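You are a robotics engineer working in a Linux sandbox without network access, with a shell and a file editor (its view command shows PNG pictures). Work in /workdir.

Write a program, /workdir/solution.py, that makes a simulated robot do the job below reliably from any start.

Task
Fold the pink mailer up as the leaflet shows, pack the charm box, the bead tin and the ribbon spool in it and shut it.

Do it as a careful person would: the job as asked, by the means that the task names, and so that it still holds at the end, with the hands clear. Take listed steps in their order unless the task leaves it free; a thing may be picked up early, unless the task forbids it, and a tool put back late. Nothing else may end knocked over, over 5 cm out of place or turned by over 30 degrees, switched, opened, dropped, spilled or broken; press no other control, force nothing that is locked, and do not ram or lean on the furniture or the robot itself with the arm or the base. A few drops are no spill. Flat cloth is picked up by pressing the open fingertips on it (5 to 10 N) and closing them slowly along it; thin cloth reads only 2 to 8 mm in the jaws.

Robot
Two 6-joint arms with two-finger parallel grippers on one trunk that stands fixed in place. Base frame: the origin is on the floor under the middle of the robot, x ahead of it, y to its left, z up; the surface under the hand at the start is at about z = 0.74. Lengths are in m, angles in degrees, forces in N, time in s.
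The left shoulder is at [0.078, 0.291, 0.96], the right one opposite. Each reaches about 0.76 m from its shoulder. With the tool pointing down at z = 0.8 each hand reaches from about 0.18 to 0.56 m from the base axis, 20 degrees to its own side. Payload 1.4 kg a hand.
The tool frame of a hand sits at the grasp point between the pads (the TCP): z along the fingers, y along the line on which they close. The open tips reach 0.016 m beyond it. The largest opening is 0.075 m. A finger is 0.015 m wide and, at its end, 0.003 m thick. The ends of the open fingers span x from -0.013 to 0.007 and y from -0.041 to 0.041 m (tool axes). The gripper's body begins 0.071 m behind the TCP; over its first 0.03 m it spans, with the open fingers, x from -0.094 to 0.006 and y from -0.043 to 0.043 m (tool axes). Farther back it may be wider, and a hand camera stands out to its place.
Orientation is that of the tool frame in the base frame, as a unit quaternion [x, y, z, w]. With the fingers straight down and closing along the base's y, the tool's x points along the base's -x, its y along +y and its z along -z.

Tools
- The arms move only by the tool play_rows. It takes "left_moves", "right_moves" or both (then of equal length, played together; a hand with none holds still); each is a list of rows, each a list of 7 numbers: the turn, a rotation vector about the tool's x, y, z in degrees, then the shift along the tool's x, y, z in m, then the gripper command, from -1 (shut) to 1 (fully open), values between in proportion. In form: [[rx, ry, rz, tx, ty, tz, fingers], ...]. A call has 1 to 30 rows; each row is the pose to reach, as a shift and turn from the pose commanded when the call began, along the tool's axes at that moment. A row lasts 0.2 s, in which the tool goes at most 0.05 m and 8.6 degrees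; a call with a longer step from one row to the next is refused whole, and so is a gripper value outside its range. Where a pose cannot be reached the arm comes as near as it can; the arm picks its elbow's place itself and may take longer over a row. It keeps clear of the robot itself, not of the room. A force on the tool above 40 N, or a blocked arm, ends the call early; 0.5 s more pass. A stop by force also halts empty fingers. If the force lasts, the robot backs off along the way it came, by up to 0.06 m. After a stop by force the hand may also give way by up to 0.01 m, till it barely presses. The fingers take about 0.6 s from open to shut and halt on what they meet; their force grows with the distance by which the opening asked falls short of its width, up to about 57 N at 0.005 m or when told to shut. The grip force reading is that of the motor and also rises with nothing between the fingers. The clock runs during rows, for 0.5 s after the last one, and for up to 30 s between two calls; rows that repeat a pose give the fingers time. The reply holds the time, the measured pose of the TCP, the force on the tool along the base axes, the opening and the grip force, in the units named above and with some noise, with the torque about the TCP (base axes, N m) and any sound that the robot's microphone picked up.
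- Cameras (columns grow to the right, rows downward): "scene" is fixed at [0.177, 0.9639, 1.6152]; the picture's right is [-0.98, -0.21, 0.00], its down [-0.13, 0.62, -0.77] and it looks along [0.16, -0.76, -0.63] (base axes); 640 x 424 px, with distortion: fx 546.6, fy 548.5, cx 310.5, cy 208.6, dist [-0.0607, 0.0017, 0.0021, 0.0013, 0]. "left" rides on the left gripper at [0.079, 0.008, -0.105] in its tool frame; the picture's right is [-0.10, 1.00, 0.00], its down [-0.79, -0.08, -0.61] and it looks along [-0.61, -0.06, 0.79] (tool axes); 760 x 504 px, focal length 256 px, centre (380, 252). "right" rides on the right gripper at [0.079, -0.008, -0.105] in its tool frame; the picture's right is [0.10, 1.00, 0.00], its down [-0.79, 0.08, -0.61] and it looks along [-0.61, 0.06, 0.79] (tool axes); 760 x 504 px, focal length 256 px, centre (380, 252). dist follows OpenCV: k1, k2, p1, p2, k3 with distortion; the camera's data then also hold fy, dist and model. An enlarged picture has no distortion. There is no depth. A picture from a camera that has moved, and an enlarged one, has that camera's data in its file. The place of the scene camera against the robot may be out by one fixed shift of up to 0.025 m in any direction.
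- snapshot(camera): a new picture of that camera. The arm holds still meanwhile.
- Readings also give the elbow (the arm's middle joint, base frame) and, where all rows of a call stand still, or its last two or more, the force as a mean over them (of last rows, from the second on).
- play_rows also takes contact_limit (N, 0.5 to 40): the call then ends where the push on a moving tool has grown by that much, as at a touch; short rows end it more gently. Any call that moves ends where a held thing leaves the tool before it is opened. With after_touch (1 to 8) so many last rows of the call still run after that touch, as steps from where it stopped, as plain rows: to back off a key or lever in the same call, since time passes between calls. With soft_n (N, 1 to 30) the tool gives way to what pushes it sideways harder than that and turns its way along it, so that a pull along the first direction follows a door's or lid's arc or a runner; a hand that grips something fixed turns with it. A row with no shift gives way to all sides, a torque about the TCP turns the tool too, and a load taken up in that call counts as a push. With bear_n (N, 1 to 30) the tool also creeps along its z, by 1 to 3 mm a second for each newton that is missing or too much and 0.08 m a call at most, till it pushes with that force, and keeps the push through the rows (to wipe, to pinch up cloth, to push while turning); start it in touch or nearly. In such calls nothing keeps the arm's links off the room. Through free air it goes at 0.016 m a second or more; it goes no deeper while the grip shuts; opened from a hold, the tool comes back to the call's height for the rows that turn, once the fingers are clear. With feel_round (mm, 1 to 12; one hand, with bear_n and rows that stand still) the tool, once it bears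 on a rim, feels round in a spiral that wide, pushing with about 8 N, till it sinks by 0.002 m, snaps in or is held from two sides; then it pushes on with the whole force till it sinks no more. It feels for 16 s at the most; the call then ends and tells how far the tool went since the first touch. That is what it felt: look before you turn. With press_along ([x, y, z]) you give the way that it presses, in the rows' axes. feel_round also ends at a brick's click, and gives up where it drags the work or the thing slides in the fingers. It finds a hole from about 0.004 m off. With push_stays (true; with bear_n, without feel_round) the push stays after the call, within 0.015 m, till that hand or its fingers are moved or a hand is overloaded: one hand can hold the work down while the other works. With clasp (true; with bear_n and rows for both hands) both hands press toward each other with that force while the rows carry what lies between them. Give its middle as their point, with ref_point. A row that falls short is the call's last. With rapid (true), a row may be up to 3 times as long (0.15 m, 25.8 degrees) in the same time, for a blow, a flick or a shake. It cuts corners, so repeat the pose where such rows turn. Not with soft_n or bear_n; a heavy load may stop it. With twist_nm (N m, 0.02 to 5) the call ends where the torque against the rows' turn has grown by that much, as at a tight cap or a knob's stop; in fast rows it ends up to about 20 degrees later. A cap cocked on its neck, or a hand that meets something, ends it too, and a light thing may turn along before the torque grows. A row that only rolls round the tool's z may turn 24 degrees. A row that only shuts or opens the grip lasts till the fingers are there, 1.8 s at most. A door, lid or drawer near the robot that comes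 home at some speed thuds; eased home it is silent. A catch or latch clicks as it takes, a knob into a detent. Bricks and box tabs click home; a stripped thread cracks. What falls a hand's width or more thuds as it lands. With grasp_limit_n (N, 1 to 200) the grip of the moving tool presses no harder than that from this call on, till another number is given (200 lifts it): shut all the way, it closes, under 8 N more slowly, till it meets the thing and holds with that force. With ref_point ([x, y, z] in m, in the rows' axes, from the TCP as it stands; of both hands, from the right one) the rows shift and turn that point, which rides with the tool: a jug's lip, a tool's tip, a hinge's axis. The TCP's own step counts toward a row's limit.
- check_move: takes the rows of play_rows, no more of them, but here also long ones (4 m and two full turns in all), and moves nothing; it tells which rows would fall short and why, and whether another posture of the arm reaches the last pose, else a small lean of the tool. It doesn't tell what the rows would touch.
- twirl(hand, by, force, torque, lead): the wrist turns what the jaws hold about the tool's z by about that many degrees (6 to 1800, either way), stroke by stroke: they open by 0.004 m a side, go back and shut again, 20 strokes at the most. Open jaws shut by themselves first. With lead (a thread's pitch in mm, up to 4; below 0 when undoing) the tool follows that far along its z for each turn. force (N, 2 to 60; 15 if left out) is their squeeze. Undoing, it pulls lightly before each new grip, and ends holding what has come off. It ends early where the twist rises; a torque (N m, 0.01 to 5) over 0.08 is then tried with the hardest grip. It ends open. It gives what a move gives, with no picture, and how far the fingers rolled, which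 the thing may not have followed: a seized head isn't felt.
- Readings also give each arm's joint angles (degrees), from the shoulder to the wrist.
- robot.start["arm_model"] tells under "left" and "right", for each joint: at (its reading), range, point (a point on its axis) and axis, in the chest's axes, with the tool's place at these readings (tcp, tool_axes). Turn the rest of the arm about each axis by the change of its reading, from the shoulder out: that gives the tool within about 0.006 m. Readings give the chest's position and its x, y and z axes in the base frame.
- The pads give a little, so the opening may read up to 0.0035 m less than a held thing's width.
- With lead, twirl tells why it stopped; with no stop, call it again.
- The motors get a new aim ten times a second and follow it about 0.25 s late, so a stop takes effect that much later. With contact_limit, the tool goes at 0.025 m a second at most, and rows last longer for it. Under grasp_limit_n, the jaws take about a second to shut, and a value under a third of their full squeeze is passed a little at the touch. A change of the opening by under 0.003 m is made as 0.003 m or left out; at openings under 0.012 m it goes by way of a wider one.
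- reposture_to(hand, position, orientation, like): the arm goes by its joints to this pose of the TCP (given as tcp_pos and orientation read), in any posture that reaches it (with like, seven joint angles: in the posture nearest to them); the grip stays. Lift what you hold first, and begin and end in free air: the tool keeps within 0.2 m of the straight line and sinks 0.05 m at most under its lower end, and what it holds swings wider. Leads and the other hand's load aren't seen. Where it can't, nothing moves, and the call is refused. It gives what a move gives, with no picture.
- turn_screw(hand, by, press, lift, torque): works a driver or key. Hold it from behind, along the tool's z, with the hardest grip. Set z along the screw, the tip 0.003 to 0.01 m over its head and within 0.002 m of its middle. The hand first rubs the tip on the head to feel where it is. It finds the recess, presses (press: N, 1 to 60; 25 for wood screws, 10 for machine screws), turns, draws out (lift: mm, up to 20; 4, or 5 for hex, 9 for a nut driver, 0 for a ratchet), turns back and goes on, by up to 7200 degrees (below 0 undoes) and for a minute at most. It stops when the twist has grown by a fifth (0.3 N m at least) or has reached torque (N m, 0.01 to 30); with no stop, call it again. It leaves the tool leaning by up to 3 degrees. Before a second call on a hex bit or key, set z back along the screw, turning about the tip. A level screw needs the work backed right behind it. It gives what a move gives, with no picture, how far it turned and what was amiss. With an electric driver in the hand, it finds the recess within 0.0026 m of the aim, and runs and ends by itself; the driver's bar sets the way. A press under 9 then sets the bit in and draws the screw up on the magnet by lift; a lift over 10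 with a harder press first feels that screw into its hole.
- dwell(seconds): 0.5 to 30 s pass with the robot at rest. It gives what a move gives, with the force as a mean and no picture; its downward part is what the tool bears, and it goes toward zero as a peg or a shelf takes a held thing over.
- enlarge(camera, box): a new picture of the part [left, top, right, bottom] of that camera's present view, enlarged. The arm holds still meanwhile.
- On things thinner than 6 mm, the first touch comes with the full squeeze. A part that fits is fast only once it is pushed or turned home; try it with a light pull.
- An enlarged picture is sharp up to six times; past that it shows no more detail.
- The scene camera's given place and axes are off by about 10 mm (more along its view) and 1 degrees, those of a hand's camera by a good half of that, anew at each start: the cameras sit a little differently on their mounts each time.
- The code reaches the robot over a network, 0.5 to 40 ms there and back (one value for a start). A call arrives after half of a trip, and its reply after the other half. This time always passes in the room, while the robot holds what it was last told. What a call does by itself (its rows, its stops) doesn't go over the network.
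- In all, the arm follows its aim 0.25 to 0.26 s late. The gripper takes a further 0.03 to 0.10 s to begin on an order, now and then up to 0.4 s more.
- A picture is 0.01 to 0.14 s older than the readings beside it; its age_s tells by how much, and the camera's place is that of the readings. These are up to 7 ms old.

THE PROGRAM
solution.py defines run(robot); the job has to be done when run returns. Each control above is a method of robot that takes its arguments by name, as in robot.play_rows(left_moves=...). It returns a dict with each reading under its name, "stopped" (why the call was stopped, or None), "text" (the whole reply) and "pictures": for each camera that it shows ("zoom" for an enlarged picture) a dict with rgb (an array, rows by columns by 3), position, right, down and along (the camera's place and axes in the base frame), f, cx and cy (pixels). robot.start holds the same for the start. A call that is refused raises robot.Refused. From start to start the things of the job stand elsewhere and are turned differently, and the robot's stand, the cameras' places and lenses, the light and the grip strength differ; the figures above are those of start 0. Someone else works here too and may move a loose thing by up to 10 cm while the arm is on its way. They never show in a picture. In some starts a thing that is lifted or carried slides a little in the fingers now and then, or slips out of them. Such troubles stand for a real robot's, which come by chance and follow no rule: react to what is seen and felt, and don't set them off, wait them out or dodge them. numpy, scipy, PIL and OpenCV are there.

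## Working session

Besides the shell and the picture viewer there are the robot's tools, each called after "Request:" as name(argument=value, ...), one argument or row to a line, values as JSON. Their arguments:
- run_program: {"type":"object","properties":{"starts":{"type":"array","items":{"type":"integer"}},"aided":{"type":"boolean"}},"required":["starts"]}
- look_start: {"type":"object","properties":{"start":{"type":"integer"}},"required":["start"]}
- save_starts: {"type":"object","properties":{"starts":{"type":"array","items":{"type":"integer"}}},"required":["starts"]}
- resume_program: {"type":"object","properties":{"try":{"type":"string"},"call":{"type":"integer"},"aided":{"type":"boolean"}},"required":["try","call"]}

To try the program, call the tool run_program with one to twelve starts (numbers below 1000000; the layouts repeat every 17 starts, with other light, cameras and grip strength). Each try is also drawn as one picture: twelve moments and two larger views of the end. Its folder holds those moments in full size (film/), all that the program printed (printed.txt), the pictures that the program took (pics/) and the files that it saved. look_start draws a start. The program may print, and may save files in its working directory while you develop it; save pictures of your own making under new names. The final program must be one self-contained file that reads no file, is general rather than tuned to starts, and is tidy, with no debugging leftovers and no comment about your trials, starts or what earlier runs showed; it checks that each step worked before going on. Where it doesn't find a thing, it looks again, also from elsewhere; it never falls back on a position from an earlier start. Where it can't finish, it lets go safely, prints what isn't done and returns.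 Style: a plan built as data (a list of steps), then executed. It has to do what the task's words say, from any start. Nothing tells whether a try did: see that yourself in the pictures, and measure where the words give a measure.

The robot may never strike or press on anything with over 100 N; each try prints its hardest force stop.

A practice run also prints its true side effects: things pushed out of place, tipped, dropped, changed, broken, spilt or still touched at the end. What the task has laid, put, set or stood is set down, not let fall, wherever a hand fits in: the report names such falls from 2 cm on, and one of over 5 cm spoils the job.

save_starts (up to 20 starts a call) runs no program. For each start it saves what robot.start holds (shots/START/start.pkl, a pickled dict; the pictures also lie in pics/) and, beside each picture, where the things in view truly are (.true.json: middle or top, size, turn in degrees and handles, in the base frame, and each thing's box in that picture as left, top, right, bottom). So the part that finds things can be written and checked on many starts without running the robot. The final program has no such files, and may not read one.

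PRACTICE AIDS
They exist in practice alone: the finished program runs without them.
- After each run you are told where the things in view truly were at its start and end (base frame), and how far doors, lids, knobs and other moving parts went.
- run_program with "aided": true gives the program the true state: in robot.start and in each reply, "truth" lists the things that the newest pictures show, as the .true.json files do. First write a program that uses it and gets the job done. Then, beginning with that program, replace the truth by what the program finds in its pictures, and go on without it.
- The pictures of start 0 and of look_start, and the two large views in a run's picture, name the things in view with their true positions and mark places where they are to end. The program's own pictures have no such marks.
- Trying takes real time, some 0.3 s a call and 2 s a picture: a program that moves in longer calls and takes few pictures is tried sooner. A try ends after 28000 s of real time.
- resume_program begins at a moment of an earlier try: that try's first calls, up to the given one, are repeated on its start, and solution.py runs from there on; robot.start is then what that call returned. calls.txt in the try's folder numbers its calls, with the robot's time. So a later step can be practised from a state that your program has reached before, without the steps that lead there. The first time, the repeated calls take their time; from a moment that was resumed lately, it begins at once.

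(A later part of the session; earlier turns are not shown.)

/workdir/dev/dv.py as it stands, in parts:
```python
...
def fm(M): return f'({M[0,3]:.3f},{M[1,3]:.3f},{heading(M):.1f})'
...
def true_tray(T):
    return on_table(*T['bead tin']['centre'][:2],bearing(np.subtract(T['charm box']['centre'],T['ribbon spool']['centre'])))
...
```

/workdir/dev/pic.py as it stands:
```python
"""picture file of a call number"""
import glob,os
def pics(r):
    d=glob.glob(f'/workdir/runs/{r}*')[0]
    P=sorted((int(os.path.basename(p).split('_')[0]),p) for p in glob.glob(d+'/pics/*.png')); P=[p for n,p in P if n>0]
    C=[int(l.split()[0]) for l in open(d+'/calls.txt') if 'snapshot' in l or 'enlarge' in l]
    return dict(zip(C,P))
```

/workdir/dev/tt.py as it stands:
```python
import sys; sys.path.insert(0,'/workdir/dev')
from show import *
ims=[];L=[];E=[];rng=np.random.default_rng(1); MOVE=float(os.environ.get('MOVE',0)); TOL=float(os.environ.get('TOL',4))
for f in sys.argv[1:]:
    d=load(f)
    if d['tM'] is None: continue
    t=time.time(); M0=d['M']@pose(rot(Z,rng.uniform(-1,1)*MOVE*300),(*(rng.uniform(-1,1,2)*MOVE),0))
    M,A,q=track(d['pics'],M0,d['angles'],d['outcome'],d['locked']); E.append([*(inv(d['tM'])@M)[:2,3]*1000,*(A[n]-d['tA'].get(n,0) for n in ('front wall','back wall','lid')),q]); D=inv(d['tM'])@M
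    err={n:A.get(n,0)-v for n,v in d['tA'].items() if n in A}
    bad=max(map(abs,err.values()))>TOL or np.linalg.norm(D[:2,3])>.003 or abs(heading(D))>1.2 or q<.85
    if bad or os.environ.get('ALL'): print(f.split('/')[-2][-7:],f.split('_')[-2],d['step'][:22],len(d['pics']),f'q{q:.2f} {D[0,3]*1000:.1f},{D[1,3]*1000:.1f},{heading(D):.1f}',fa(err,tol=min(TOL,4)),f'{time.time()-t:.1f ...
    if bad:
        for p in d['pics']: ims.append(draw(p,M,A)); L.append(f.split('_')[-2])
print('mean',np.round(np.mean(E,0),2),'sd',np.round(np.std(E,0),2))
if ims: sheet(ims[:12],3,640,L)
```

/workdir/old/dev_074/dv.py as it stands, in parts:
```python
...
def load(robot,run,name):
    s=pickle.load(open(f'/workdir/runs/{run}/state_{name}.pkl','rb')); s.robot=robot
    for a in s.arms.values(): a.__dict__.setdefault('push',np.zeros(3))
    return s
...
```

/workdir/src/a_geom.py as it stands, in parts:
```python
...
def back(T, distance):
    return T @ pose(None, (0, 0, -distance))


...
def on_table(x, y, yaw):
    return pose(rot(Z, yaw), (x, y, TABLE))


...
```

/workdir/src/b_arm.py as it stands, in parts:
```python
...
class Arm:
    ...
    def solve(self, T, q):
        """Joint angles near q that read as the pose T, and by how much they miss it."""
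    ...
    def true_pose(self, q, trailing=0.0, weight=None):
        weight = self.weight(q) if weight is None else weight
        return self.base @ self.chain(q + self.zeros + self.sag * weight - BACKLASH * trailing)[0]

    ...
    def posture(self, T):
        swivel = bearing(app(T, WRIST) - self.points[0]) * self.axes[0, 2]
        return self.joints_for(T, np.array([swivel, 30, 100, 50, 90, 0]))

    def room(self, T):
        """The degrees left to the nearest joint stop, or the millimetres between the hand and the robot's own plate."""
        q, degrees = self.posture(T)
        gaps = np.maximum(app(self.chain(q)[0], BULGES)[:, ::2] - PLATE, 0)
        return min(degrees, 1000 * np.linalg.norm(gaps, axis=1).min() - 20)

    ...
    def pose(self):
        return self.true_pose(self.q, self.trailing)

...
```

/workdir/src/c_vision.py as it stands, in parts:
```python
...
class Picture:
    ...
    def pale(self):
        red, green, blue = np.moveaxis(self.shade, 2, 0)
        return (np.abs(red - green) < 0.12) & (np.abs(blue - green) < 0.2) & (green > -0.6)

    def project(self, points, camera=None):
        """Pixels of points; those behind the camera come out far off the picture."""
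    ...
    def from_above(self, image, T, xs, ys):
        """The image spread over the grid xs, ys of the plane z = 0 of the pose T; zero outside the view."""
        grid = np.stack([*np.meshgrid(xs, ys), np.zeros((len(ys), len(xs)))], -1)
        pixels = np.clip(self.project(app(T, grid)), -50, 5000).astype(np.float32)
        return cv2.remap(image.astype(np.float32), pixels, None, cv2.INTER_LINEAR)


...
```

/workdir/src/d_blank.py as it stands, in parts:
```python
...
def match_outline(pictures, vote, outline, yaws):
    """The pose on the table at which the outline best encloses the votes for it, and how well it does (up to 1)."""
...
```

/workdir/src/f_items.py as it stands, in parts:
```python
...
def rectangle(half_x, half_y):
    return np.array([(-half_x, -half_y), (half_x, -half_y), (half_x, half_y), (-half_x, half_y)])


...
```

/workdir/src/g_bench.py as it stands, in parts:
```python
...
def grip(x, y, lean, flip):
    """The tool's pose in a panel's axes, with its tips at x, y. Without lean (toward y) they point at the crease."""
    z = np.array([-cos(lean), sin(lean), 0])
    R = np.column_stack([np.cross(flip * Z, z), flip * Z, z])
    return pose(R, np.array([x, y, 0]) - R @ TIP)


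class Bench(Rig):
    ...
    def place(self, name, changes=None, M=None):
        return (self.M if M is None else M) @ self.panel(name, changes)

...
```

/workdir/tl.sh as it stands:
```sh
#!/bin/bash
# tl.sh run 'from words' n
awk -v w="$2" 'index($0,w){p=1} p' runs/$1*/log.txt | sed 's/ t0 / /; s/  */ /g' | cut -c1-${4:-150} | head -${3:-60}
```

Request:
resume_program(
  try="096_start49",
  call=142,
  aided=true,
)

```text
start 49: the program ran to its end; ended at 207 s after 149 calls; force stops 0; side effects: order box back is still touched; picture: runs/098_start49/film.png
truly, at the start (base frame, m): pink mailer middle [0.35, -0.231, 0.741], turned -85.0 degrees; charm box middle [0.353, 0.071, 0.752], turned -70.0 degrees; pink mailer inside top [0.354, -0.231, 0.743], turned -85.0 degrees; bead tin middle [0.44, 0.096, 0.752], turned -84.0 degrees; ribbon spool middle [0.526, 0.121, 0.752], turned -59.0 degrees; pink mailer front wall middle [0.26, -0.24, 0.741], turned to 0.0 degrees (shut 90.0, open 0.0); pink mailer left front ear middle [0.251, -0.124, 0.741], turned to -0.0 degrees (shut 90.0, open 0.0); pink mailer left outer wall middle [0.339, -0.107, 0.741], turned to -0.0 degrees (shut 90.0, open 0.0); pink mailer left wall top middle [0.335, -0.072, 0.741], turned to 0.0 degrees (shut 90.0, open 0.0); pink mailer left inner wall middle [0.332, -0.038, 0.741], turned to 0.0 degrees (shut 90.0, open 0.0); pink mailer back wall middle [0.44, -0.223, 0.741], turned to -0.0 degrees (shut 90.0, open 0.0); pink mailer left back ear middle [0.428, -0.108, 0.741], turned to 0.0 degrees (shut 90.0, open 0.0); pink mailer right front ear middle [0.272, -0.355, 0.741], turned to -0.0 degrees (shut 90.0, open 0.0); pink mailer right outer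 wall middle [0.361, -0.356, 0.741], turned to -0.0 degrees (shut 90.0, open 0.0); pink mailer right wall top middle [0.365, -0.391, 0.741], turned to 0.0 degrees (shut 90.0, open 0.0); pink mailer right back ear middle [0.449, -0.339, 0.741], turned to 0.0 degrees (shut 90.0, open 0.0)
truly, at the end (base frame, m): pink mailer middle [0.383, -0.204, 0.742], turned -116.0 degrees; charm box middle [0.353, 0.088, 0.752], turned -74.0 degrees; pink mailer inside top [0.386, -0.206, 0.743], turned -116.0 degrees; bead tin middle [0.44, 0.108, 0.752], turned -88.0 degrees; ribbon spool middle [0.529, 0.126, 0.752], turned -63.0 degrees; pink mailer back wall middle [0.464, -0.243, 0.741], turned to 0.0 degrees (shut 90.0, open 0.0); pink mailer lid middle [0.544, -0.282, 0.742], turned to 0.1 degrees (shut 90.0, open 0.0); pink mailer left front ear middle [0.353, -0.06, 0.742], turned to -0.1 degrees (shut 90.0, open 0.0); pink mailer front wall middle [0.301, -0.165, 0.742], turned to 0.3 degrees (shut 90.0, open 0.0); pink mailer right back ear middle [0.412, -0.347, 0.742], turned to 0.1 degrees (shut 90.0, open 0.0); pink mailer right lid wing middle [0.499, -0.377, 0.742], turned to 0.1 degrees (shut 90.0, open 0.0); pink mailer left back ear middle [0.513, -0.138, 0.742], turned to 0.0 degrees (shut 90.0, open 0.0); pink mailer left outer wall middle [0.437, -0.091, 0.742], turned to 0.1 degrees (shut 90.0, open 0.0); pink mailer right outer wall middle [0.328, -0.316, 0.742], turned to 0.1 degrees (shut 90.0, open 0.0); pink mailer left lid wing middle [0.591, -0.188, 0.742], turned to 0.0 degrees (shut 90.0, open 0.0); pink mailer tuck flap middle [0.621, -0.319, 0.742], turned to -0.0 degrees (shut 90.0, open 0.0)
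truly, parts that move: pink mailer front wall turns from 90 (shut) to 0 (open) degrees: 0 at the start, 0 to 4.3 on the way, 0.3 at the end; pink mailer left front ear turns from 90 (shut) to 0 (open) degrees: -0 at the start, -0.1 to -0 on the way, -0.1 at the end; pink mailer left outer wall turns from 90 (shut) to 0 (open) degrees: -0 at the start, -0 to 0.5 on the way, 0.1 at the end; pink mailer left wall top turns from 90 (shut) to 0 (open) degrees: 0 at the start, -0.2 to 0 on the way, -0.2 at the end; pink mailer left inner wall turns from 90 (shut) to 0 (open) degrees: 0 at the start, 0 to 0 on the way, 0 at the end; pink mailer back wall turns from 90 (shut) to 0 (open) degrees: -0 at the start, -0 to 11 on the way, 0 at the end; pink mailer left back ear turns from 90 (shut) to 0 (open) degrees: 0 at the start, 0 to 0 on the way, 0 at the end; pink mailer right front ear turns from 90 (shut) to 0 (open) degrees: -0 at the start, -0 to -0 on the way, 0 at the end
  top finger a=13.3 z=40.5 r=175.8 gap=-7.2 y=59 N=4.9 Ft=2.8 | BW=10.7 FW=4.1 dx=0.4
```

```bash
cd /workdir; cat runs/098_start49/log.txt | cut -c1-160 | tail -n +5
```

```text
VARIANT 6 (4,) (10, 14) 0.025
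  down finger a=0.2 z=0.6 r=190.2 gap=11.5 y=54 N=0.1 Ft=-1.6 | BW=-0.0 FW=0.0 dx=0.9
  3N finger a=0.3 z=1.0 r=179.3 gap=0.5 y=55 N=2.6 Ft=-1.8 | BW=0.0 FW=-0.0 dx=0.9
  set finger a=0.2 z=0.6 r=177.6 gap=-1.1 y=56 N=5.6 Ft=-4.0 | BW=0.0 FW=-0.0 dx=0.9
  top finger a=13.6 z=41.5 r=176.2 gap=-7.5 y=58 N=5.2 Ft=2.5 | BW=11.0 FW=4.2 dx=0.7
VARIANT 6 (4, 0) (10, 14) 0.025
  down finger a=0.2 z=0.6 r=189.2 gap=10.5 y=55 N=0.2 Ft=-2.0 | BW=0.0 FW=0.2 dx=0.8
  3N finger a=0.3 z=0.8 r=179.0 gap=0.3 y=55 N=3.0 Ft=-2.6 | BW=0.0 FW=-0.0 dx=0.8
  set finger a=0.4 z=1.2 r=177.5 gap=-1.2 y=56 N=5.8 Ft=-4.5 | BW=0.0 FW=-0.0 dx=0.8
  set finger a=0.6 z=1.8 r=176.9 gap=-1.8 y=56 N=6.0 Ft=-1.0 | BW=0.0 FW=-0.0 dx=0.8
  top finger a=13.1 z=39.9 r=176.2 gap=-7.1 y=59 N=4.9 Ft=2.9 | BW=10.6 FW=4.0 dx=0.7
VARIANT 6 (1.5,) (10, 14) 0.025
  down finger a=0.2 z=0.7 r=190.8 gap=12.1 y=55 N=0.2 Ft=-1.8 | BW=0.0 FW=0.3 dx=0.8
  3N finger a=0.2 z=0.7 r=179.0 gap=0.3 y=56 N=3.0 Ft=-2.5 | BW=0.0 FW=-0.0 dx=0.8
  set finger a=0.4 z=1.1 r=177.1 gap=-1.6 y=56 N=5.8 Ft=-2.1 | BW=0.0 FW=-0.0 dx=0.8
  top finger a=12.7 z=38.7 r=176.1 gap=-6.8 y=59 N=4.8 Ft=3.2 | BW=10.3 FW=3.9 dx=0.9
VARIANT 6 (4,) (2, 5, 10, 14) 0.005
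  down finger a=0.2 z=0.5 r=189.9 gap=11.0 y=55 N=0.2 Ft=-1.9 | BW=0.0 FW=0.3 dx=0.6
  3N finger a=0.3 z=0.9 r=178.8 gap=-0.1 y=56 N=2.5 Ft=-1.7 | BW=-0.0 FW=0.0 dx=0.6
  set finger a=0.2 z=0.6 r=177.6 gap=-1.4 y=57 N=5.8 Ft=-4.5 | BW=-0.0 FW=0.0 dx=0.6
  top finger a=13.3 z=40.4 r=176.1 gap=-7.4 y=59 N=5.3 Ft=2.5 | BW=10.7 FW=4.2 dx=0.7
VARIANT 6 (2, 0) (2, 5, 10, 14) 0.005
  down finger a=0.3 z=1.0 r=188.8 gap=9.9 y=55 N=0.2 Ft=-2.1 | BW=0.0 FW=0.3 dx=0.6
  3N finger a=0.4 z=1.4 r=178.9 gap=0.0 y=56 N=2.3 Ft=-1.3 | BW=-0.0 FW=0.0 dx=0.6
  set finger a=0.3 z=1.0 r=177.3 gap=-1.6 y=56 N=5.2 Ft=-1.3 | BW=0.0 FW=-0.0 dx=0.6
  set finger a=0.5 z=1.5 r=176.9 gap=-2.0 y=56 N=5.3 Ft=0.3 | BW=0.0 FW=-0.0 dx=0.6
  top finger a=12.9 z=39.2 r=176.3 gap=-6.8 y=59 N=5.2 Ft=2.8 | BW=10.3 FW=4.0 dx=0.6
VARIANT 8 (2, 0) (2, 5, 10, 14) 0.005
  down finger a=0.3 z=0.9 r=189.3 gap=10.4 y=56 N=-0.2 Ft=-1.5 | BW=0.0 FW=0.3 dx=0.4
  3N finger a=0.7 z=2.3 r=178.8 gap=-0.1 y=57 N=2.9 Ft=-2.5 | BW=0.0 FW=0.3 dx=0.4
  set finger a=0.4 z=1.3 r=176.2 gap=-2.7 y=58 N=7.6 Ft=-2.4 | BW=0.0 FW=-0.0 dx=0.4
  set finger a=0.6 z=1.9 r=175.9 gap=-3.1 y=57 N=7.6 Ft=-0.5 | BW=0.0 FW=-0.0 dx=0.4
  top finger a=13.1 z=39.7 r=175.1 gap=-7.6 y=61 N=6.9 Ft=2.8 | BW=10.3 FW=4.2 dx=0.7
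VARIANT 8 (2, 0) (10, 14) 0.025
  down finger a=0.2 z=0.6 r=189.6 gap=10.6 y=55 N=-0.3 Ft=-1.1 | BW=0.0 FW=0.2 dx=0.3
  3N finger a=0.3 z=1.1 r=178.8 gap=-0.1 y=56 N=2.8 Ft=-2.1 | BW=0.0 FW=-0.0 dx=0.3
  set finger a=0.4 z=1.3 r=176.2 gap=-2.7 y=57 N=7.6 Ft=-2.3 | BW=0.0 FW=-0.0 dx=0.3
  set finger a=0.6 z=1.8 r=175.8 gap=-3.2 y=56 N=7.6 Ft=-0.4 | BW=0.0 FW=-0.0 dx=0.3
  top finger a=13.2 z=40.0 r=174.8 gap=-7.5 y=60 N=6.9 Ft=2.8 | BW=10.5 FW=4.3 dx=0.9
VARIANT 4.5 (2, 0) (2, 5, 10, 14) 0.005
  down finger a=0.2 z=0.7 r=189.6 gap=11.4 y=55 N=0.1 Ft=-1.9 | BW=0.0 FW=0.2 dx=0.5
  3N finger a=0.4 z=1.1 r=179.2 gap=1.0 y=56 N=2.7 Ft=-1.9 | BW=0.0 FW=0.2 dx=0.5
  set finger a=0.4 z=1.2 r=177.3 gap=-1.0 y=57 N=3.8 Ft=-1.7 | BW=-0.0 FW=0.2 dx=0.5
  set finger a=0.5 z=1.5 r=176.9 gap=-1.4 y=57 N=3.7 Ft=0.4 | BW=-0.0 FW=0.2 dx=0.5
  top finger a=13.2 z=40.3 r=176.0 gap=-6.9 y=59 N=3.3 Ft=2.9 | BW=10.8 FW=4.0 dx=0.4
VARIANT 6 (2, 0) (2, 5, 10, 14) 0.01
  down finger a=0.2 z=0.8 r=189.0 gap=10.8 y=55 N=-0.1 Ft=-1.6 | BW=-0.0 FW=0.4 dx=0.5
  3N finger a=0.2 z=0.7 r=180.4 gap=2.2 y=56 N=3.0 Ft=-2.3 | BW=-0.0 FW=0.4 dx=0.5
  set finger a=0.4 z=1.1 r=176.9 gap=-1.3 y=57 N=5.5 Ft=-2.1 | BW=-0.0 FW=0.4 dx=0.5
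  set finger a=0.5 z=1.7 r=176.4 gap=-1.8 y=57 N=5.5 Ft=-0.2 | BW=0.0 FW=0.4 dx=0.5
  top finger a=13.3 z=40.5 r=175.8 gap=-7.2 y=59 N=4.9 Ft=2.8 | BW=10.7 FW=4.1 dx=0.4
```

```bash
cd /workdir; ./tl.sh 096_start49 'stand both walls upright #1' 70 200; grep -A40 "stand both" runs/09[46]*/log.txt | grep -E "straighten:18[0-9]" | head -0
```

```text
== stand both walls upright #1 call 468 t=505
470 hold_front:127 r[-70 -78 78] e[2 0 0] f[0.6 0.1 -1.3] w40.2 l[-106 562 213] e[1 2 1] f[0 0.1 1.2] w0.0 |-0,-1,-0 
473 hold_front:127 r[-64 -55 33] e[1 0 0] f[-0.1 -0 -0.5] w40.2 |-0,-1,-0 
475 hold_front:127 r[-65 -55 32] e[1 0 1] f[-0.1 -0.2 -0.3] w2.3 |-1,-1,-0 
477 hold_front:129 r[-62 -57 31] e[4 2 3] f[0.2 0.4 -10.5] w2.3 |-1,-2,-1 FW=92
479 straighten:200 l[-13 164 269] e[-1 -1 1] f[-0.2 0.1 0.7] w0.0 |-1,-2,-1 
 seen (0.356,-0.241,-3.2) FW=96 BW=62 LID=-20 LFE=101 LBE=104 RFE=101 RBE=99 q0.97 0s ERR 0.2,-0.4,0.1 
482 straighten:203 l[51 198 84] e[2 1 1] f[0.4 -0.4 0.2] w0.0 |-0,0,-0 
484 straighten:204 l[134 119 65] e[-1 -1 0] f[0.2 -0.2 -0.1] w0.0 |-0,0,-0 
486 straighten:205 l[65 122 92] e[0 -3 7] f[-0.5 -0.6 0.6] w0.0 |-0,0,-0 BW=91 LLW=2
489 straighten:207 l[67 197 130] e[0 2 1] f[-0.3 0.4 -0.4] w0.0 |-0,0,-0 BW=75
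491 straighten:208 r[-46 -59 33] e[1 0 0] f[0 0.1 -1.1] w2.3 |6,3,7 
493 straighten:208 r[-60 -54 31] e[1 1 2] f[-0.1 0.3 -9.6] w2.3 |0,2,0 
495 straighten:209 r[-59 -53 32] e[0 0 1] f[0 0.3 -1.4] w2.3 |0,2,0 
497 straighten:209 r[-60 -53 32] e[0 0 1] f[-0 0.4 -1.7] w40.2 |0,2,0 FW=88
499 straighten:209 r[-58 -84 95] e[1 -1 0] f[-0.1 0.3 -1.3] w40.2 |0,2,0 
 seen (0.363,-0.238,4.3) FW=82 BW=74 LID=-18 LFE=101 LBE=103 RFE=103 RBE=99 q0.92 1s ERR 0.5,0.6,-0.0 FW=-6
== stand both walls upright #2 call 503 t=540
505 hold_front:127 r[-72 -78 77] e[1 1 0] f[0.5 0.3 -1.6] w40.2 l[-40 572 214] e[0 1 0] f[0 0 0.2] w0.0 |-1,-0,-0 LID=-19
508 hold_front:127 r[-66 -56 33] e[2 1 0] f[1 0.8 -3.4] w40.2 |-1,-0,-0 
510 hold_front:127 r[-67 -55 33] e[3 0 0] f[0.5 0.3 -1.5] w2.3 |-2,-1,-1 FW=82
512 hold_front:129 r[-63 -56 32] e[5 1 2] f[0.3 0.2 -9.7] w2.3 |-3,-0,-0 FW=92
514 straighten:200 l[7 170 269] e[-1 -2 1] f[-0.6 0.6 1.4] w0.0 |-3,-0,-0 
 seen (0.360,-0.240,4.3) FW=95 BW=73 LID=-18 LFE=100 LBE=104 RFE=102 RBE=100 q0.89 0s ERR 0.1,-1.2,0.1 
517 straighten:203 l[36 198 98] e[2 0 3] f[-0.1 0.2 -0] w0.0 |-0,1,-0 
519 straighten:204 l[119 120 80] e[-1 -1 0] f[-0.1 0 -0.5] w0.0 |-0,1,-0 
521 straighten:205 l[67 123 93] e[-4 -4 7] f[-1.2 -0.6 0.2] w0.0 |-0,1,-0 BW=92 LLW=4
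524 straighten:207 l[65 198 132] e[1 1 1] f[0.2 -0.3 0] w0.0 |0,1,-0 BW=72 LLW=-0
526 straighten:209 r[-60 -54 33] e[3 1 0] f[0.4 0.3 -1.2] w2.3 |0,1,-0 
528 straighten:209 r[-60 -54 33] e[2 1 0] f[0.5 0.4 -1.7] w40.2 |0,1,-0 FW=88
530 straighten:209 r[-57 -83 96] e[1 -1 -1] f[0.2 -0.1 -0.3] w40.2 |0,1,-0 
 seen (0.360,-0.238,4.1) FW=88 BW=72 LID=-18 LFE=102 LBE=103 RFE=103 RBE=101 q0.98 1s ERR 0.2,0.4,0.0 
== stand both walls upright #3 call 534 t=573
536 hold_front:127 r[-62 -78 77] e[1 1 0] f[0.2 -0.2 0.8] w40.2 l[-40 571 214] e[0 2 0] f[0 0.2 -0.3] w0.0 |0,-0,-0 
539 hold_front:127 r[-62 -56 34] e[1 1 0] f[0.2 0.1 0.2] w40.2 |0,-0,-0 
541 hold_front:127 r[-62 -56 33] e[1 1 0] f[0.1 0.1 -0.2] w2.3 |0,-0,-0 
543 hold_front:129 r[-60 -57 32] e[2 2 1] f[0.2 0.2 -8.8] w2.3 |0,-0,-0 FW=92
545 straighten:200 l[6 168 270] e[-1 0 0] f[0.2 -0 -0.4] w0.0 |0,-0,-0 
 seen (0.361,-0.239,4.2) FW=96 BW=71 LID=-18 LFE=101 LBE=104 RFE=102 RBE=101 q0.92 0s ERR 0.5,-0.5,0.1 
548 straighten:203 l[39 198 96] e[2 0 1] f[0.3 -0.5 0] w0.0 |-1,0,-0 
550 straighten:204 l[123 119 77] e[-1 -1 0] f[-0.2 0.5 0.4] w0.0 |-1,0,-0 
552 straighten:205 l[63 122 93] e[0 -4 7] f[-0.9 0.1 0.7] w0.0 |-1,0,-0 BW=92 LLW=2
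555 straighten:207 l[66 197 131] e[0 1 1] f[-0.1 0.1 -0.2] w0.0 |-0,0,-0 BW=72 LLW=-0
557 straighten:209 r[-60 -55 34] e[0 1 0] f[0.3 0.2 -0.8] w2.3 |-0,0,-0 
559 straighten:209 r[-61 -55 33] e[0 1 0] f[0.3 0.1 0.2] w40.2 |-0,0,-0 FW=88
561 straighten:209 r[-59 -85 97] e[1 -1 -1] f[0.2 0.3 -2] w40.2 |-0,0,-0 
 seen (0.361,-0.238,3.9) FW=91 BW=71 LID=-18 LFE=101 LBE=104 RFE=101 RBE=101 q0.97 1s ERR 0.2,0.6,0.2 
== stand both walls upright #4 call 565 t=606
567 hold_front:127 r[-59 -78 78] e[1 1 0] f[0.1 0.1 -0.2] w40.2 l[-42 572 214] e[1 0 0] f[0.1 -0.1 0.2] w0.0 |-0,-0,0 
570 hold_front:127 r[-61 -56 34] e[2 1 0] f[0.4 0.2 -1] w40.2 |-0,-0,0 
572 hold_front:127 r[-62 -54 33] e[2 -1 0] f[0.1 -0.2 0] w2.3 |-1,-1,-1 FW=92
574 hold_front:129 r[-62 -56 32] e[4 1 2] f[0.3 0.3 -10.7] w2.3 |-2,-1,-0 
576 straighten:200 l[6 168 270] e[-2 0 0] f[-0.4 0.5 0.8] w0.0 |-2,-1,-0 
 seen (0.360,-0.240,3.7) FW=95 BW=70 LID=-18 LFE=101 LBE=104 RFE=101 RBE=100 q0.93 0s ERR 0.9,-1.0,0.2 
579 straighten:203 l[42 197 94] e[2 1 2] f[-0 0.3 0.3] w0.0 |-1,1,-0 
581 straighten:204 l[125 119 75] e[-2 -1 0] f[-0.1 0 -0.2] w0.0 |-1,1,-0 
583 straighten:205 l[66 122 93] e[-2 -4 7] f[-0.8 -0.7 0.1] w0.0 |-1,1,-0 BW=92 LLW=7
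586 straighten:207 l[67 197 131] e[1 1 1] f[-0.2 0.2 -0.4] w0.0 |-1,1,-0 BW=81 LLW=1
588 straighten:209 r[-61 -53 33] e[2 0 0] f[0.3 0.1 -1.1] w2.3 |-1,1,-0 
590 straighten:209 r[-61 -53 33] e[1 0 0] f[0.4 0.1 -1.2] w40.2 |-1,1,-0 FW=88
592 straighten:209 r[-58 -84 96] e[1 -1 -1] f[0.1 0.3 -1.3] w40.2 |-1,1,-0 
 seen (0.360,-0.239,3.4) FW=83 BW=80 LID=-18 LFE=102 LBE=104 RFE=102 RBE=100 q0.99 1s ERR 0.6,0.4,0.1 FW=-5
Could not stand both walls upright. Not done: roll the right side wall over and lock it; roll the left side wall over and lock it; pack the charm box; pack the bead tin; pack the ribbon spool; fold th
```

```bash
cd /workdir; cat dev/dry.py; cat dev/ed.py; grep -h -A16 "== stand both walls upright #1" runs/09[346]*/log.txt | grep -E "straighten:(207|209)" | grep -o "BW=[0-9]*" | tr '\n' ' '; grep -c "== stand both" runs/09[346]*/log.txt | grep -v ":[01]"
```

```text
import sys; sys.path.insert(0,'/workdir/dev')
from dv import *
import plan,json
class Fake:
    class Refused(Exception): pass
class Dry(Job):
    n=0; rows=0
    def __init__(s,k):
        r=Fake(); r.start=pickle.load(open(f'/workdir/shots/{k}/start.pkl','rb')); Job.__init__(s,r); s.k=k; s.T={}
        for f in glob.glob(f'/workdir/shots/{k}/pics/*.true.json'):
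            d=json.load(open(f)); s.T.update({t['name']:t for t in (d if isinstance(d,list) else d['things'])})
        s.items={n:pose(rot(Z,s.T[n]['yaw']+90),np.array(s.T[n]['centre'])-.0085*Z) for n in ITEMS}; s.msgs=[]; s.outcome={}
    def survey(s): s.survey0(); s.sure=True
    def survey0(s):
        m=s.T['pink mailer']; s.move({side: s.arms[side].swing([PARKED[side]]) for side in SIDES})
        s.M=on_table(*m['centre'][:2],m['yaw']+90)
        if os.environ.get('CAL'):
            F=[sorted(glob.glob(r+'/state_*.pkl'))[2] for r in sorted(glob.glob('/workdir/runs/093*'))]; o=pickle.load(open(F[(s.k+int(os.environ['CAL']))%len(F)],'rb'))
            for k in SIDES: s.arms[k].calibrate(o.arms[k].values)
            s.M=centre_between(s.arms.values(),s.M)
        s.tray=true_tray(s.T); s.edge=app(s.M,np.c_[OUTLINE,0*OUTLINE[:,0]])[:,0].min()
        if VERB: print({k:fm(s.station(k)) for k in STATIONS},fm(s.tray))
    def demand(s,c,o):
        if 'reach' in o: Job.demand(s,c,o)
    def look(s,*a): pass
    def glance(s,*a): pass
    def estimate(s,p,o): s.angles.update(o); s.sure=True
    def spot(s,p,name,around,reach):
        P=s.items[name]; s.forget(name)
        if s.inside(P): s.stowed[name]=app(inv(s.M),P[:3,3])
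        else: s.places[name]=P
        return P
    def holds(s): return s.load is not None
    def latch_side(s,side,c): s.clicks=c; Job.latch_side(s,side,c)
    def set_down(s,T,h): n=s.load[0]; Job.set_down(s,T,h); s.items[n]=pose(rot(Z,bearing(np.cross(T[:3,1],Z))),app(T,TIP)-.007*Z)
    def note_command(s,arm,part,stopped): Job.note_command(s,arm,part,stopped); arm.q=arm.wanted
    def perform(s,step):
        s.tries[step.what]+=1; s.attempt=s.tries[step.what]
        try: step.action(s); s.see(step.outcome)
        except Trouble as t: s.msgs.append(f'TROUBLE {step.what} {t} {[x.lineno for x in traceback.extract_tb(t.__traceback__)][1:3]}'); raise
    def see(s,outcome=None):
        s.angles.update(outcome or {}); Job.see(s,outcome)
    def call(s,name,**kw):
        s.n+=1
        if name=='play_rows':
            L={k:np.array([a.command@nudge(np.r_[r[:3],np.array(r[3:6])*1000]) for r in kw[k+'_moves']]) for k,a in s.arms.items()}; s.rows+=len(L['left']); worst={}
            def note(n,d,f,lim,i):
                if d.min()<worst.get(n,(lim,))[0]: worst[n]=(d.min(),f[d.argmin()],i)
            for k in SIDES:
                if np.abs(L[k]-s.arms[k].command).max()<1e-6 and not caller().startswith('bring_lid'): continue
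                M=s.M if s.M is not None else on_table(5,5,0)
                g,far,room,q=plan.gaps(k,inv(M)@L[k],s.arms[k].opening,M,s.angles)
                for i in range(len(room)):
                    note('plate'+k[0],g['plate'][i],far,.008,i); note('room'+k[0],room[i:i+1]/1000,[0],.002,i)
                    if not s.busy[k] or caller().startswith(('pack','take','set_down','bear','put_in')):
                        for n in (PANELS if not s.busy[k] else ['lid','tuck flap','left lid wing','right lid wing','left outer wall','right inner wall','left inner wall','back wall','front wall']): note(k[0]+'-'+SH.get(n,n),g[n][i],far,.008,i)
            for i in range(len(L['left'])):
                if np.linalg.norm(L['left'][i,:3,3]-L['right'][i,:3,3])<.38:
                    g,far,_,_=plan.gaps('left',L['left'][i:i+1],s.arms['left'].opening,np.eye(4),{},('right',L['right'][i],s.arms['right'].opening),skip=PANELS); note('hands',g['other'][0],far,-.002,i)
            if worst: s.msgs.append(f'{caller()}{"" if caller()!="see" else "("+str(list(s.tries)[-1][:18])+")"} '+' '.join(f'{n}:{d*1000:.0f}@{f*1000:.0f}r{i}/{len(L["left"])}' for n,(d,f,i) in worst.items()))
        return {'text':'','stopped':None}
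PLAN[0]=PLAN[0]._replace(action=Dry.survey)
import dv; dv.Picture.card; dv.in_place=lambda *a:True; dv.find_item=lambda *a:None
def one(k):
    import io,contextlib
    s=Dry(k)
    try:
        with contextlib.redirect_stdout(sys.stdout if VERB else io.StringIO()): 
            k0=0
            if os.environ.get('FROM'):
                s.survey(); s.M=s.station("pack" if "wings" in os.environ["FROM"] else "left side"); s.latched=set(SIDES); s.tries['x']=1
                while os.environ['FROM'] not in PLAN[k0].what: s.angles.update(PLAN[k0].outcome); k0+=1
                s.see()
            work_through(s,PLAN[k0:])
    except Trouble: pass
    return k,s.msgs,s.n,s.rows,{a[:12]:b for a,b in s.tries.items() if b>1}
VERB=len(sys.argv)==2
if __name__=='__main__':
    from multiprocessing import Pool
    ks=[int(a) for a in sys.argv[1:]] or range(17)
    if VERB:
        k,m,n,r,t=one(ks[0]); print('\n'.join(m)); print(n,r,t)
    else:
        import re,collections; agg=collections.OrderedDict()
        for k,m,n,r,t in Pool(2).map(one,ks):
            for l in m:
                if l.startswith('TROUBLE'): print(k,l); continue
                w=l.split(') ') if l.startswith('see(') else l.split(' ',1)
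                for it in w[1].split(): a,b=it.split(':'); agg.setdefault((w[0],a),{}); d=agg[w[0],a]; d[k]=min(d.get(k,99),int(b.split('@')[0]))
        for (a,b),d in agg.items(): print(a,b,(f'all {min(d.values())}..{max(d.values())}' if len(d)>9 else ' '.join(f'{k}:{v}' for k,v in d.items())))
def sub(p,*pairs):
    p='/workdir/'+p; s=open(p).read()
    for a,b in zip(pairs[::2],pairs[1::2]):
        assert a in s,(p,a); s=s.replace(a,b)
    open(p,'w').write(s)
BW=77 BW=82 BW=82 BW=80 BW=81 BW=81 BW=81 BW=82 BW=81 BW=82 BW=75 runs/093_start22/log.txt:3
runs/094_start22/log.txt:2
runs/094_start27/log.txt:2
runs/094_start32/log.txt:4
runs/096_start49/log.txt:4
```

```bash
cd /workdir; for r in 093_start22 094_start27 094_start32; do echo $r; grep -E "^==|seen|straighten:(20[57]|18[0-9]) .*BW" runs/$r/log.txt | awk '/stand both/{p=1} /roll the right/{p=0} p' | cut -c1-170 | grep -vE "^  seen.*FW=9[4-9]"; done
cat > /tmp/r.py <<'E'
import sys; sys.path.insert(0,'/workdir/dev')
import os; os.environ['QUIET']='1'
from dv import *
for r in ['096_start49','096_start28','096_start33']:
    s=pickle.load(open(sorted(glob.glob(f'/workdir/runs/{r}/state_*.pkl'))[2],'rb'))
    for y in (-.195,-.24,-.27):
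        s.M=on_table(.362,y,4); o=[]
        for bw in (60,64,68,72,76,80,89):
            s.angles={'back wall':bw,'lid':-19}; T=s.place('left lid wing')@grip(-0.012, 0, 20, -1)
            o.append((bw,round(s.arms['left'].room(T)),round(s.arms['left'].room(back(T,.085)))))
        print(r,y,o)
E
OMP_NUM_THREADS=1 python3 /tmp/r.py
```

```text
093_start22
== stand both walls upright #1 call 398 t=429
  seen (0.361,-0.202,4.7) FW=91 BW=72 LID=-20 LFE=102 LBE=103 RFE=101 RBE=97 q0.98 1s ERR -1.1,-0.6,0.0 
== stand both walls upright #2 call 433 t=463
  seen (0.357,-0.203,3.8) FW=89 BW=71 LID=-18 LFE=101 LBE=104 RFE=101 RBE=97 q0.84 1s ERR -1.7,-1.9,-0.1 
  seen (0.358,-0.202,3.9) FW=91 BW=72 LID=-18 LFE=101 LBE=103 RFE=101 RBE=98 q0.97 0s ERR -1.1,-1.0,0.1 
== stand both walls upright #3 call 464 t=495
  seen (0.359,-0.202,4.6) FW=91 BW=79 LID=-18 LFE=102 LBE=103 RFE=101 RBE=97 q0.98 0s ERR -1.5,-0.6,0.1 
094_start27
== stand both walls upright #1 call 364 t=391
  seen (0.363,-0.193,4.0) FW=91 BW=72 LID=-16 LFE=101 LBE=100 RFE=101 RBE=101 q0.99 1s ERR -1.0,1.5,0.0 
== stand both walls upright #2 call 399 t=424
  seen (0.360,-0.193,3.5) FW=91 BW=78 LID=-16 LFE=101 LBE=100 RFE=101 RBE=101 q0.99 1s ERR -0.8,1.2,0.1 
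094_start32
== stand both walls upright #1 call 406 t=444
  seen (0.361,-0.233,4.0) FW=91 BW=72 LID=-20 LFE=102 LBE=102 RFE=101 RBE=100 q0.97 1s ERR -0.7,0.0,-0.2 
== stand both walls upright #2 call 441 t=480
  seen (0.359,-0.234,3.7) FW=91 BW=71 LID=-20 LFE=101 LBE=101 RFE=100 RBE=100 q0.98 1s ERR -1.7,-0.0,0.0 
== stand both walls upright #3 call 472 t=513
  seen (0.356,-0.234,3.1) FW=91 BW=72 LID=-19 LFE=101 LBE=102 RFE=100 RBE=100 q0.97 1s ERR -1.7,-0.4,0.1 
== stand both walls upright #4 call 503 t=546
  seen (0.363,-0.232,4.3) FW=91 BW=75 LID=-18 LFE=102 LBE=102 RFE=101 RBE=100 q0.97 1s ERR -1.0,0.9,-0.1 
096_start49 -0.195 [(60, 18, 13), (64, 20, 15), (68, 22, 16), (72, 24, 18), (76, 26, 20), (80, 28, 22), (89, 33, 26)]
096_start49 -0.24 [(60, 21, 16), (64, 23, 17), (68, 25, 19), (72, 27, 21), (76, 29, 23), (80, 32, 25), (89, 37, 30)]
096_start49 -0.27 [(60, -90, 17), (64, 15, 19), (68, 25, 21), (72, 29, 23), (76, 32, 25), (80, 34, 27), (89, 39, 32)]
096_start28 -0.195 [(60, 19, 13), (64, 20, 14), (68, 22, 16), (72, 24, 18), (76, 26, 20), (80, 28, 21), (89, 33, 26)]
096_start28 -0.24 [(60, 22, 15), (64, 24, 17), (68, 26, 19), (72, 28, 21), (76, 30, 23), (80, 32, 25), (89, 37, 30)]
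096_start28 -0.27 [(60, 23, 18), (64, 26, 19), (68, 28, 21), (72, 30, 23), (76, 32, 25), (80, 34, 27), (89, 39, 33)]
096_start33 -0.195 [(60, 19, 13), (64, 21, 15), (68, 23, 17), (72, 25, 18), (76, 27, 20), (80, 29, 22), (89, 34, 27)]
096_start33 -0.24 [(60, 22, 16), (64, 24, 18), (68, 26, 20), (72, 28, 22), (76, 30, 24), (80, 33, 26), (89, 38, 31)]
096_start33 -0.27 [(60, 24, 18), (64, 27, 20), (68, 28, 22), (72, 30, 24), (76, 33, 26), (80, 35, 28), (89, 40, 33)]
```

```bash
cd /workdir; cat > dev/tr.py <<'E'
"""tray finder on recorded pictures"""
import sys; sys.path.insert(0,'/workdir/dev')
import os; os.environ['QUIET']='1'
from dv import *
import dv,json
from pic import pics
from multiprocessing import Pool
def vote(p):
    red,green,blue=np.moveaxis(p.shade,2,0)
    return ((green<-0.8)&(red-green>0.15)&(red-blue>0.2))*1.0-p.pale()
def one(r):
    S=sorted(glob.glob(f'/workdir/runs/{r}/state_*.pkl')); s=pickle.load(open(S[2],'rb')); n0=int(S[1][-8:-4])
    P=pics(r); f=P[min(k for k in P if k>n0)]
    j=json.load(open(f[:-3]+'json')); j['rgb']=cv2.imread(f)[...,::-1]; pic=Picture(j); arm=s.arms['left']
    R=pic.pose@inv(arm.given_mount); q=arm.solve(R,arm.posture(R)[0])[0]; pic.pose=arm.true_pose(q)@arm.mount
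    t=s.off_@true_tray(s.T); T,sc=match_outline([pic],vote,rectangle(*TRAY_HALF),range(-90,90,3))
    def v2(p):
        v=vote(p).astype(np.float32); cv2.fillPoly(v,[np.clip(p.project(app(t,np.c_[rectangle(.16,.08),np.zeros(4)])),-2000,2000).astype(np.int32)],-1); return v
    F,fs=match_outline([pic],v2,rectangle(*TRAY_HALF),range(-90,90,6))
    sh=pic.from_above(pic.shade,t,np.linspace(-.13,.13,30),np.array([-.042,.042])).reshape(-1,3); m=np.median(sh,0)
    return f'{r} true {fm(t)} found {fm(T)} {sc:.2f} false {fs:.2f} cam {np.round(pic.pose[:3,3],2)} g {m[1]:.2f} r-g {m[0]-m[1]:.2f} r-b {m[0]-m[2]:.2f}'
if __name__=='__main__':
    for l in Pool(2).map(one,[os.path.basename(r) for r in sorted(glob.glob('/workdir/runs/09[46]*'))]): print(l)
E
OMP_NUM_THREADS=1 python3 dev/tr.py
```

```text
094_start19 true (0.382,0.198,-13.3) found (0.385,0.200,-12.0) 0.57 false 0.28 cam [0.32 0.24 1.07] g -1.06 r-g 0.32 r-b 0.50
094_start20 true (0.417,0.146,166.6) found (0.420,0.145,-15.0) 0.65 false 0.40 cam [0.28 0.24 1.12] g -1.01 r-g 0.21 r-b 0.24
094_start22 true (0.509,0.122,10.2) found (0.510,0.120,9.0) 0.79 false 0.45 cam [0.32 0.24 1.07] g -1.10 r-g 0.27 r-b 0.45
094_start23 true (0.340,0.208,174.3) found (0.340,0.205,-3.0) 0.61 false 0.24 cam [0.32 0.24 1.07] g -0.99 r-g 0.20 r-b 0.29
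094_start25 true (0.451,0.237,175.0) found (0.450,0.235,-3.0) 0.61 false 0.22 cam [0.32 0.24 1.07] g -1.03 r-g 0.20 r-b 0.29
094_start26 true (0.356,0.170,165.9) found (0.360,0.165,-15.0) 0.61 false 0.38 cam [0.28 0.24 1.12] g -0.92 r-g 0.17 r-b 0.22
094_start27 true (0.357,0.197,-7.7) found (0.360,0.200,-6.0) 0.64 false 0.25 cam [0.28 0.24 1.12] g -0.99 r-g 0.20 r-b 0.29
094_start28 true (0.459,0.158,168.7) found (0.465,0.160,-9.0) 0.73 false 0.28 cam [0.28 0.24 1.12] g -1.08 r-g 0.24 r-b 0.29
094_start29 true (0.460,0.168,-179.2) found (0.460,0.170,0.0) 0.79 false 0.27 cam [0.32 0.24 1.07] g -1.03 r-g 0.20 r-b 0.28
094_start30 true (0.330,0.196,-179.0) found (0.330,0.195,0.0) 0.62 false 0.26 cam [0.28 0.24 1.12] g -0.99 r-g 0.16 r-b 0.22
094_start32 true (0.427,0.095,-163.9) found (0.430,0.095,15.0) 0.58 false 0.50 cam [0.28 0.24 1.12] g -0.83 r-g 0.17 r-b 0.26
094_start33 true (0.355,0.150,-177.5) found (0.355,0.150,0.0) 0.66 false 0.38 cam [0.28 0.24 1.12] g -0.92 r-g 0.15 r-b 0.20
096_start28 true (0.459,0.158,168.7) found (0.460,0.160,-9.0) 0.73 false 0.28 cam [0.28 0.24 1.12] g -1.07 r-g 0.22 r-b 0.28
096_start33 true (0.355,0.150,-177.4) found (0.355,0.150,3.0) 0.66 false 0.38 cam [0.28 0.24 1.12] g -0.92 r-g 0.16 r-b 0.20
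096_start34 true (0.365,0.221,-175.8) found (0.365,0.220,3.0) 0.49 false 0.26 cam [0.32 0.24 1.07] g -1.02 r-g 0.22 r-b 0.28
096_start35 true (0.462,0.107,-175.1) found (0.465,0.105,6.0) 0.73 false 0.43 cam [0.32 0.24 1.07] g -0.93 r-g 0.19 r-b 0.28
096_start36 true (0.383,0.198,-13.3) found (0.385,0.200,-15.0) 0.58 false 0.24 cam [0.32 0.24 1.07] g -1.06 r-g 0.24 r-b 0.36
096_start38 true (0.535,0.051,-177.0) found (0.540,0.050,3.0) 0.75 false 0.43 cam [0.28 0.24 1.12] g -1.02 r-g 0.23 r-b 0.37
096_start39 true (0.509,0.121,10.2) found (0.515,0.120,9.0) 0.80 false 0.42 cam [0.32 0.24 1.07] g -1.07 r-g 0.28 r-b 0.47
096_start41 true (0.390,0.175,-173.5) found (0.390,0.175,3.0) 0.61 false 0.38 cam [0.28 0.24 1.12] g -0.90 r-g 0.18 r-b 0.24
096_start43 true (0.356,0.170,165.9) found (0.355,0.170,-15.0) 0.68 false 0.35 cam [0.28 0.24 1.12] g -0.95 r-g 0.16 r-b 0.21
096_start46 true (0.460,0.169,-179.1) found (0.460,0.165,0.0) 0.73 false 0.42 cam [0.32 0.24 1.07] g -0.99 r-g 0.20 r-b 0.31
096_start48 true (0.362,0.162,-178.0) found (0.360,0.160,0.0) 0.62 false 0.37 cam [0.28 0.24 1.12] g -0.87 r-g 0.15 r-b 0.22
096_start49 true (0.428,0.095,-164.0) found (0.430,0.095,15.0) 0.70 false 0.42 cam [0.28 0.24 1.12] g -1.05 r-g 0.20 r-b 0.23
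```

```bash
cd /workdir; sed -i 's/((green<-0.8)&(red-green>0.15)&(red-blue>0.2))/((green<-0.62)\&(red-green>0.07)\&(red-blue>0.08))/' dev/tr.py; OMP_NUM_THREADS=1 python3 dev/tr.py | cut -c1-100
```

```text
094_start19 true (0.382,0.198,-13.3) found (0.385,0.200,-12.0) 0.64 false 0.29 cam [0.32 0.24 1.07] 
094_start20 true (0.417,0.146,166.6) found (0.420,0.145,-15.0) 0.76 false 0.41 cam [0.28 0.24 1.12] 
094_start22 true (0.509,0.122,10.2) found (0.510,0.120,9.0) 0.80 false 0.45 cam [0.32 0.24 1.07] g -
094_start23 true (0.340,0.208,174.3) found (0.340,0.205,-3.0) 0.71 false 0.32 cam [0.32 0.24 1.07] g
094_start25 true (0.451,0.237,175.0) found (0.450,0.235,-3.0) 0.67 false 0.40 cam [0.32 0.24 1.07] g
094_start26 true (0.356,0.170,165.9) found (0.360,0.170,-15.0) 0.73 false 0.37 cam [0.28 0.24 1.12] 
094_start27 true (0.357,0.197,-7.7) found (0.360,0.200,-6.0) 0.71 false 0.36 cam [0.28 0.24 1.12] g 
094_start28 true (0.459,0.158,168.7) found (0.465,0.160,-9.0) 0.77 false 0.37 cam [0.28 0.24 1.12] g
094_start29 true (0.460,0.168,-179.2) found (0.460,0.165,0.0) 0.82 false 0.27 cam [0.32 0.24 1.07] g
094_start30 true (0.330,0.196,-179.0) found (0.330,0.195,0.0) 0.75 false 0.28 cam [0.28 0.24 1.12] g
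094_start32 true (0.427,0.095,-163.9) found (0.430,0.095,15.0) 0.74 false 0.51 cam [0.28 0.24 1.12] 
094_start33 true (0.355,0.150,-177.5) found (0.355,0.150,0.0) 0.80 false 0.39 cam [0.28 0.24 1.12] g
096_start28 true (0.459,0.158,168.7) found (0.460,0.160,-9.0) 0.77 false 0.38 cam [0.28 0.24 1.12] g
096_start33 true (0.355,0.150,-177.4) found (0.355,0.150,0.0) 0.80 false 0.39 cam [0.28 0.24 1.12] g
096_start34 true (0.365,0.221,-175.8) found (0.365,0.220,3.0) 0.54 false 0.30 cam [0.32 0.24 1.07] g
096_start35 true (0.462,0.107,-175.1) found (0.465,0.105,6.0) 0.79 false 0.44 cam [0.32 0.24 1.07] g
096_start36 true (0.383,0.198,-13.3) found (0.385,0.200,-15.0) 0.62 false 0.33 cam [0.32 0.24 1.07] 
096_start38 true (0.535,0.051,-177.0) found (0.540,0.050,3.0) 0.78 false 0.43 cam [0.28 0.24 1.12] g
096_start39 true (0.509,0.121,10.2) found (0.515,0.120,9.0) 0.81 false 0.44 cam [0.32 0.24 1.07] g -
096_start41 true (0.390,0.175,-173.5) found (0.390,0.175,3.0) 0.74 false 0.39 cam [0.28 0.24 1.12] g
096_start43 true (0.356,0.170,165.9) found (0.355,0.170,-15.0) 0.76 false 0.36 cam [0.28 0.24 1.12] 
096_start46 true (0.460,0.169,-179.1) found (0.460,0.165,0.0) 0.77 false 0.58 cam [0.32 0.24 1.07] g
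096_start48 true (0.362,0.162,-178.0) found (0.360,0.160,0.0) 0.78 false 0.41 cam [0.28 0.24 1.12] g
096_start49 true (0.428,0.095,-164.0) found (0.430,0.095,15.0) 0.78 false 0.48 cam [0.28 0.24 1.12] 
```

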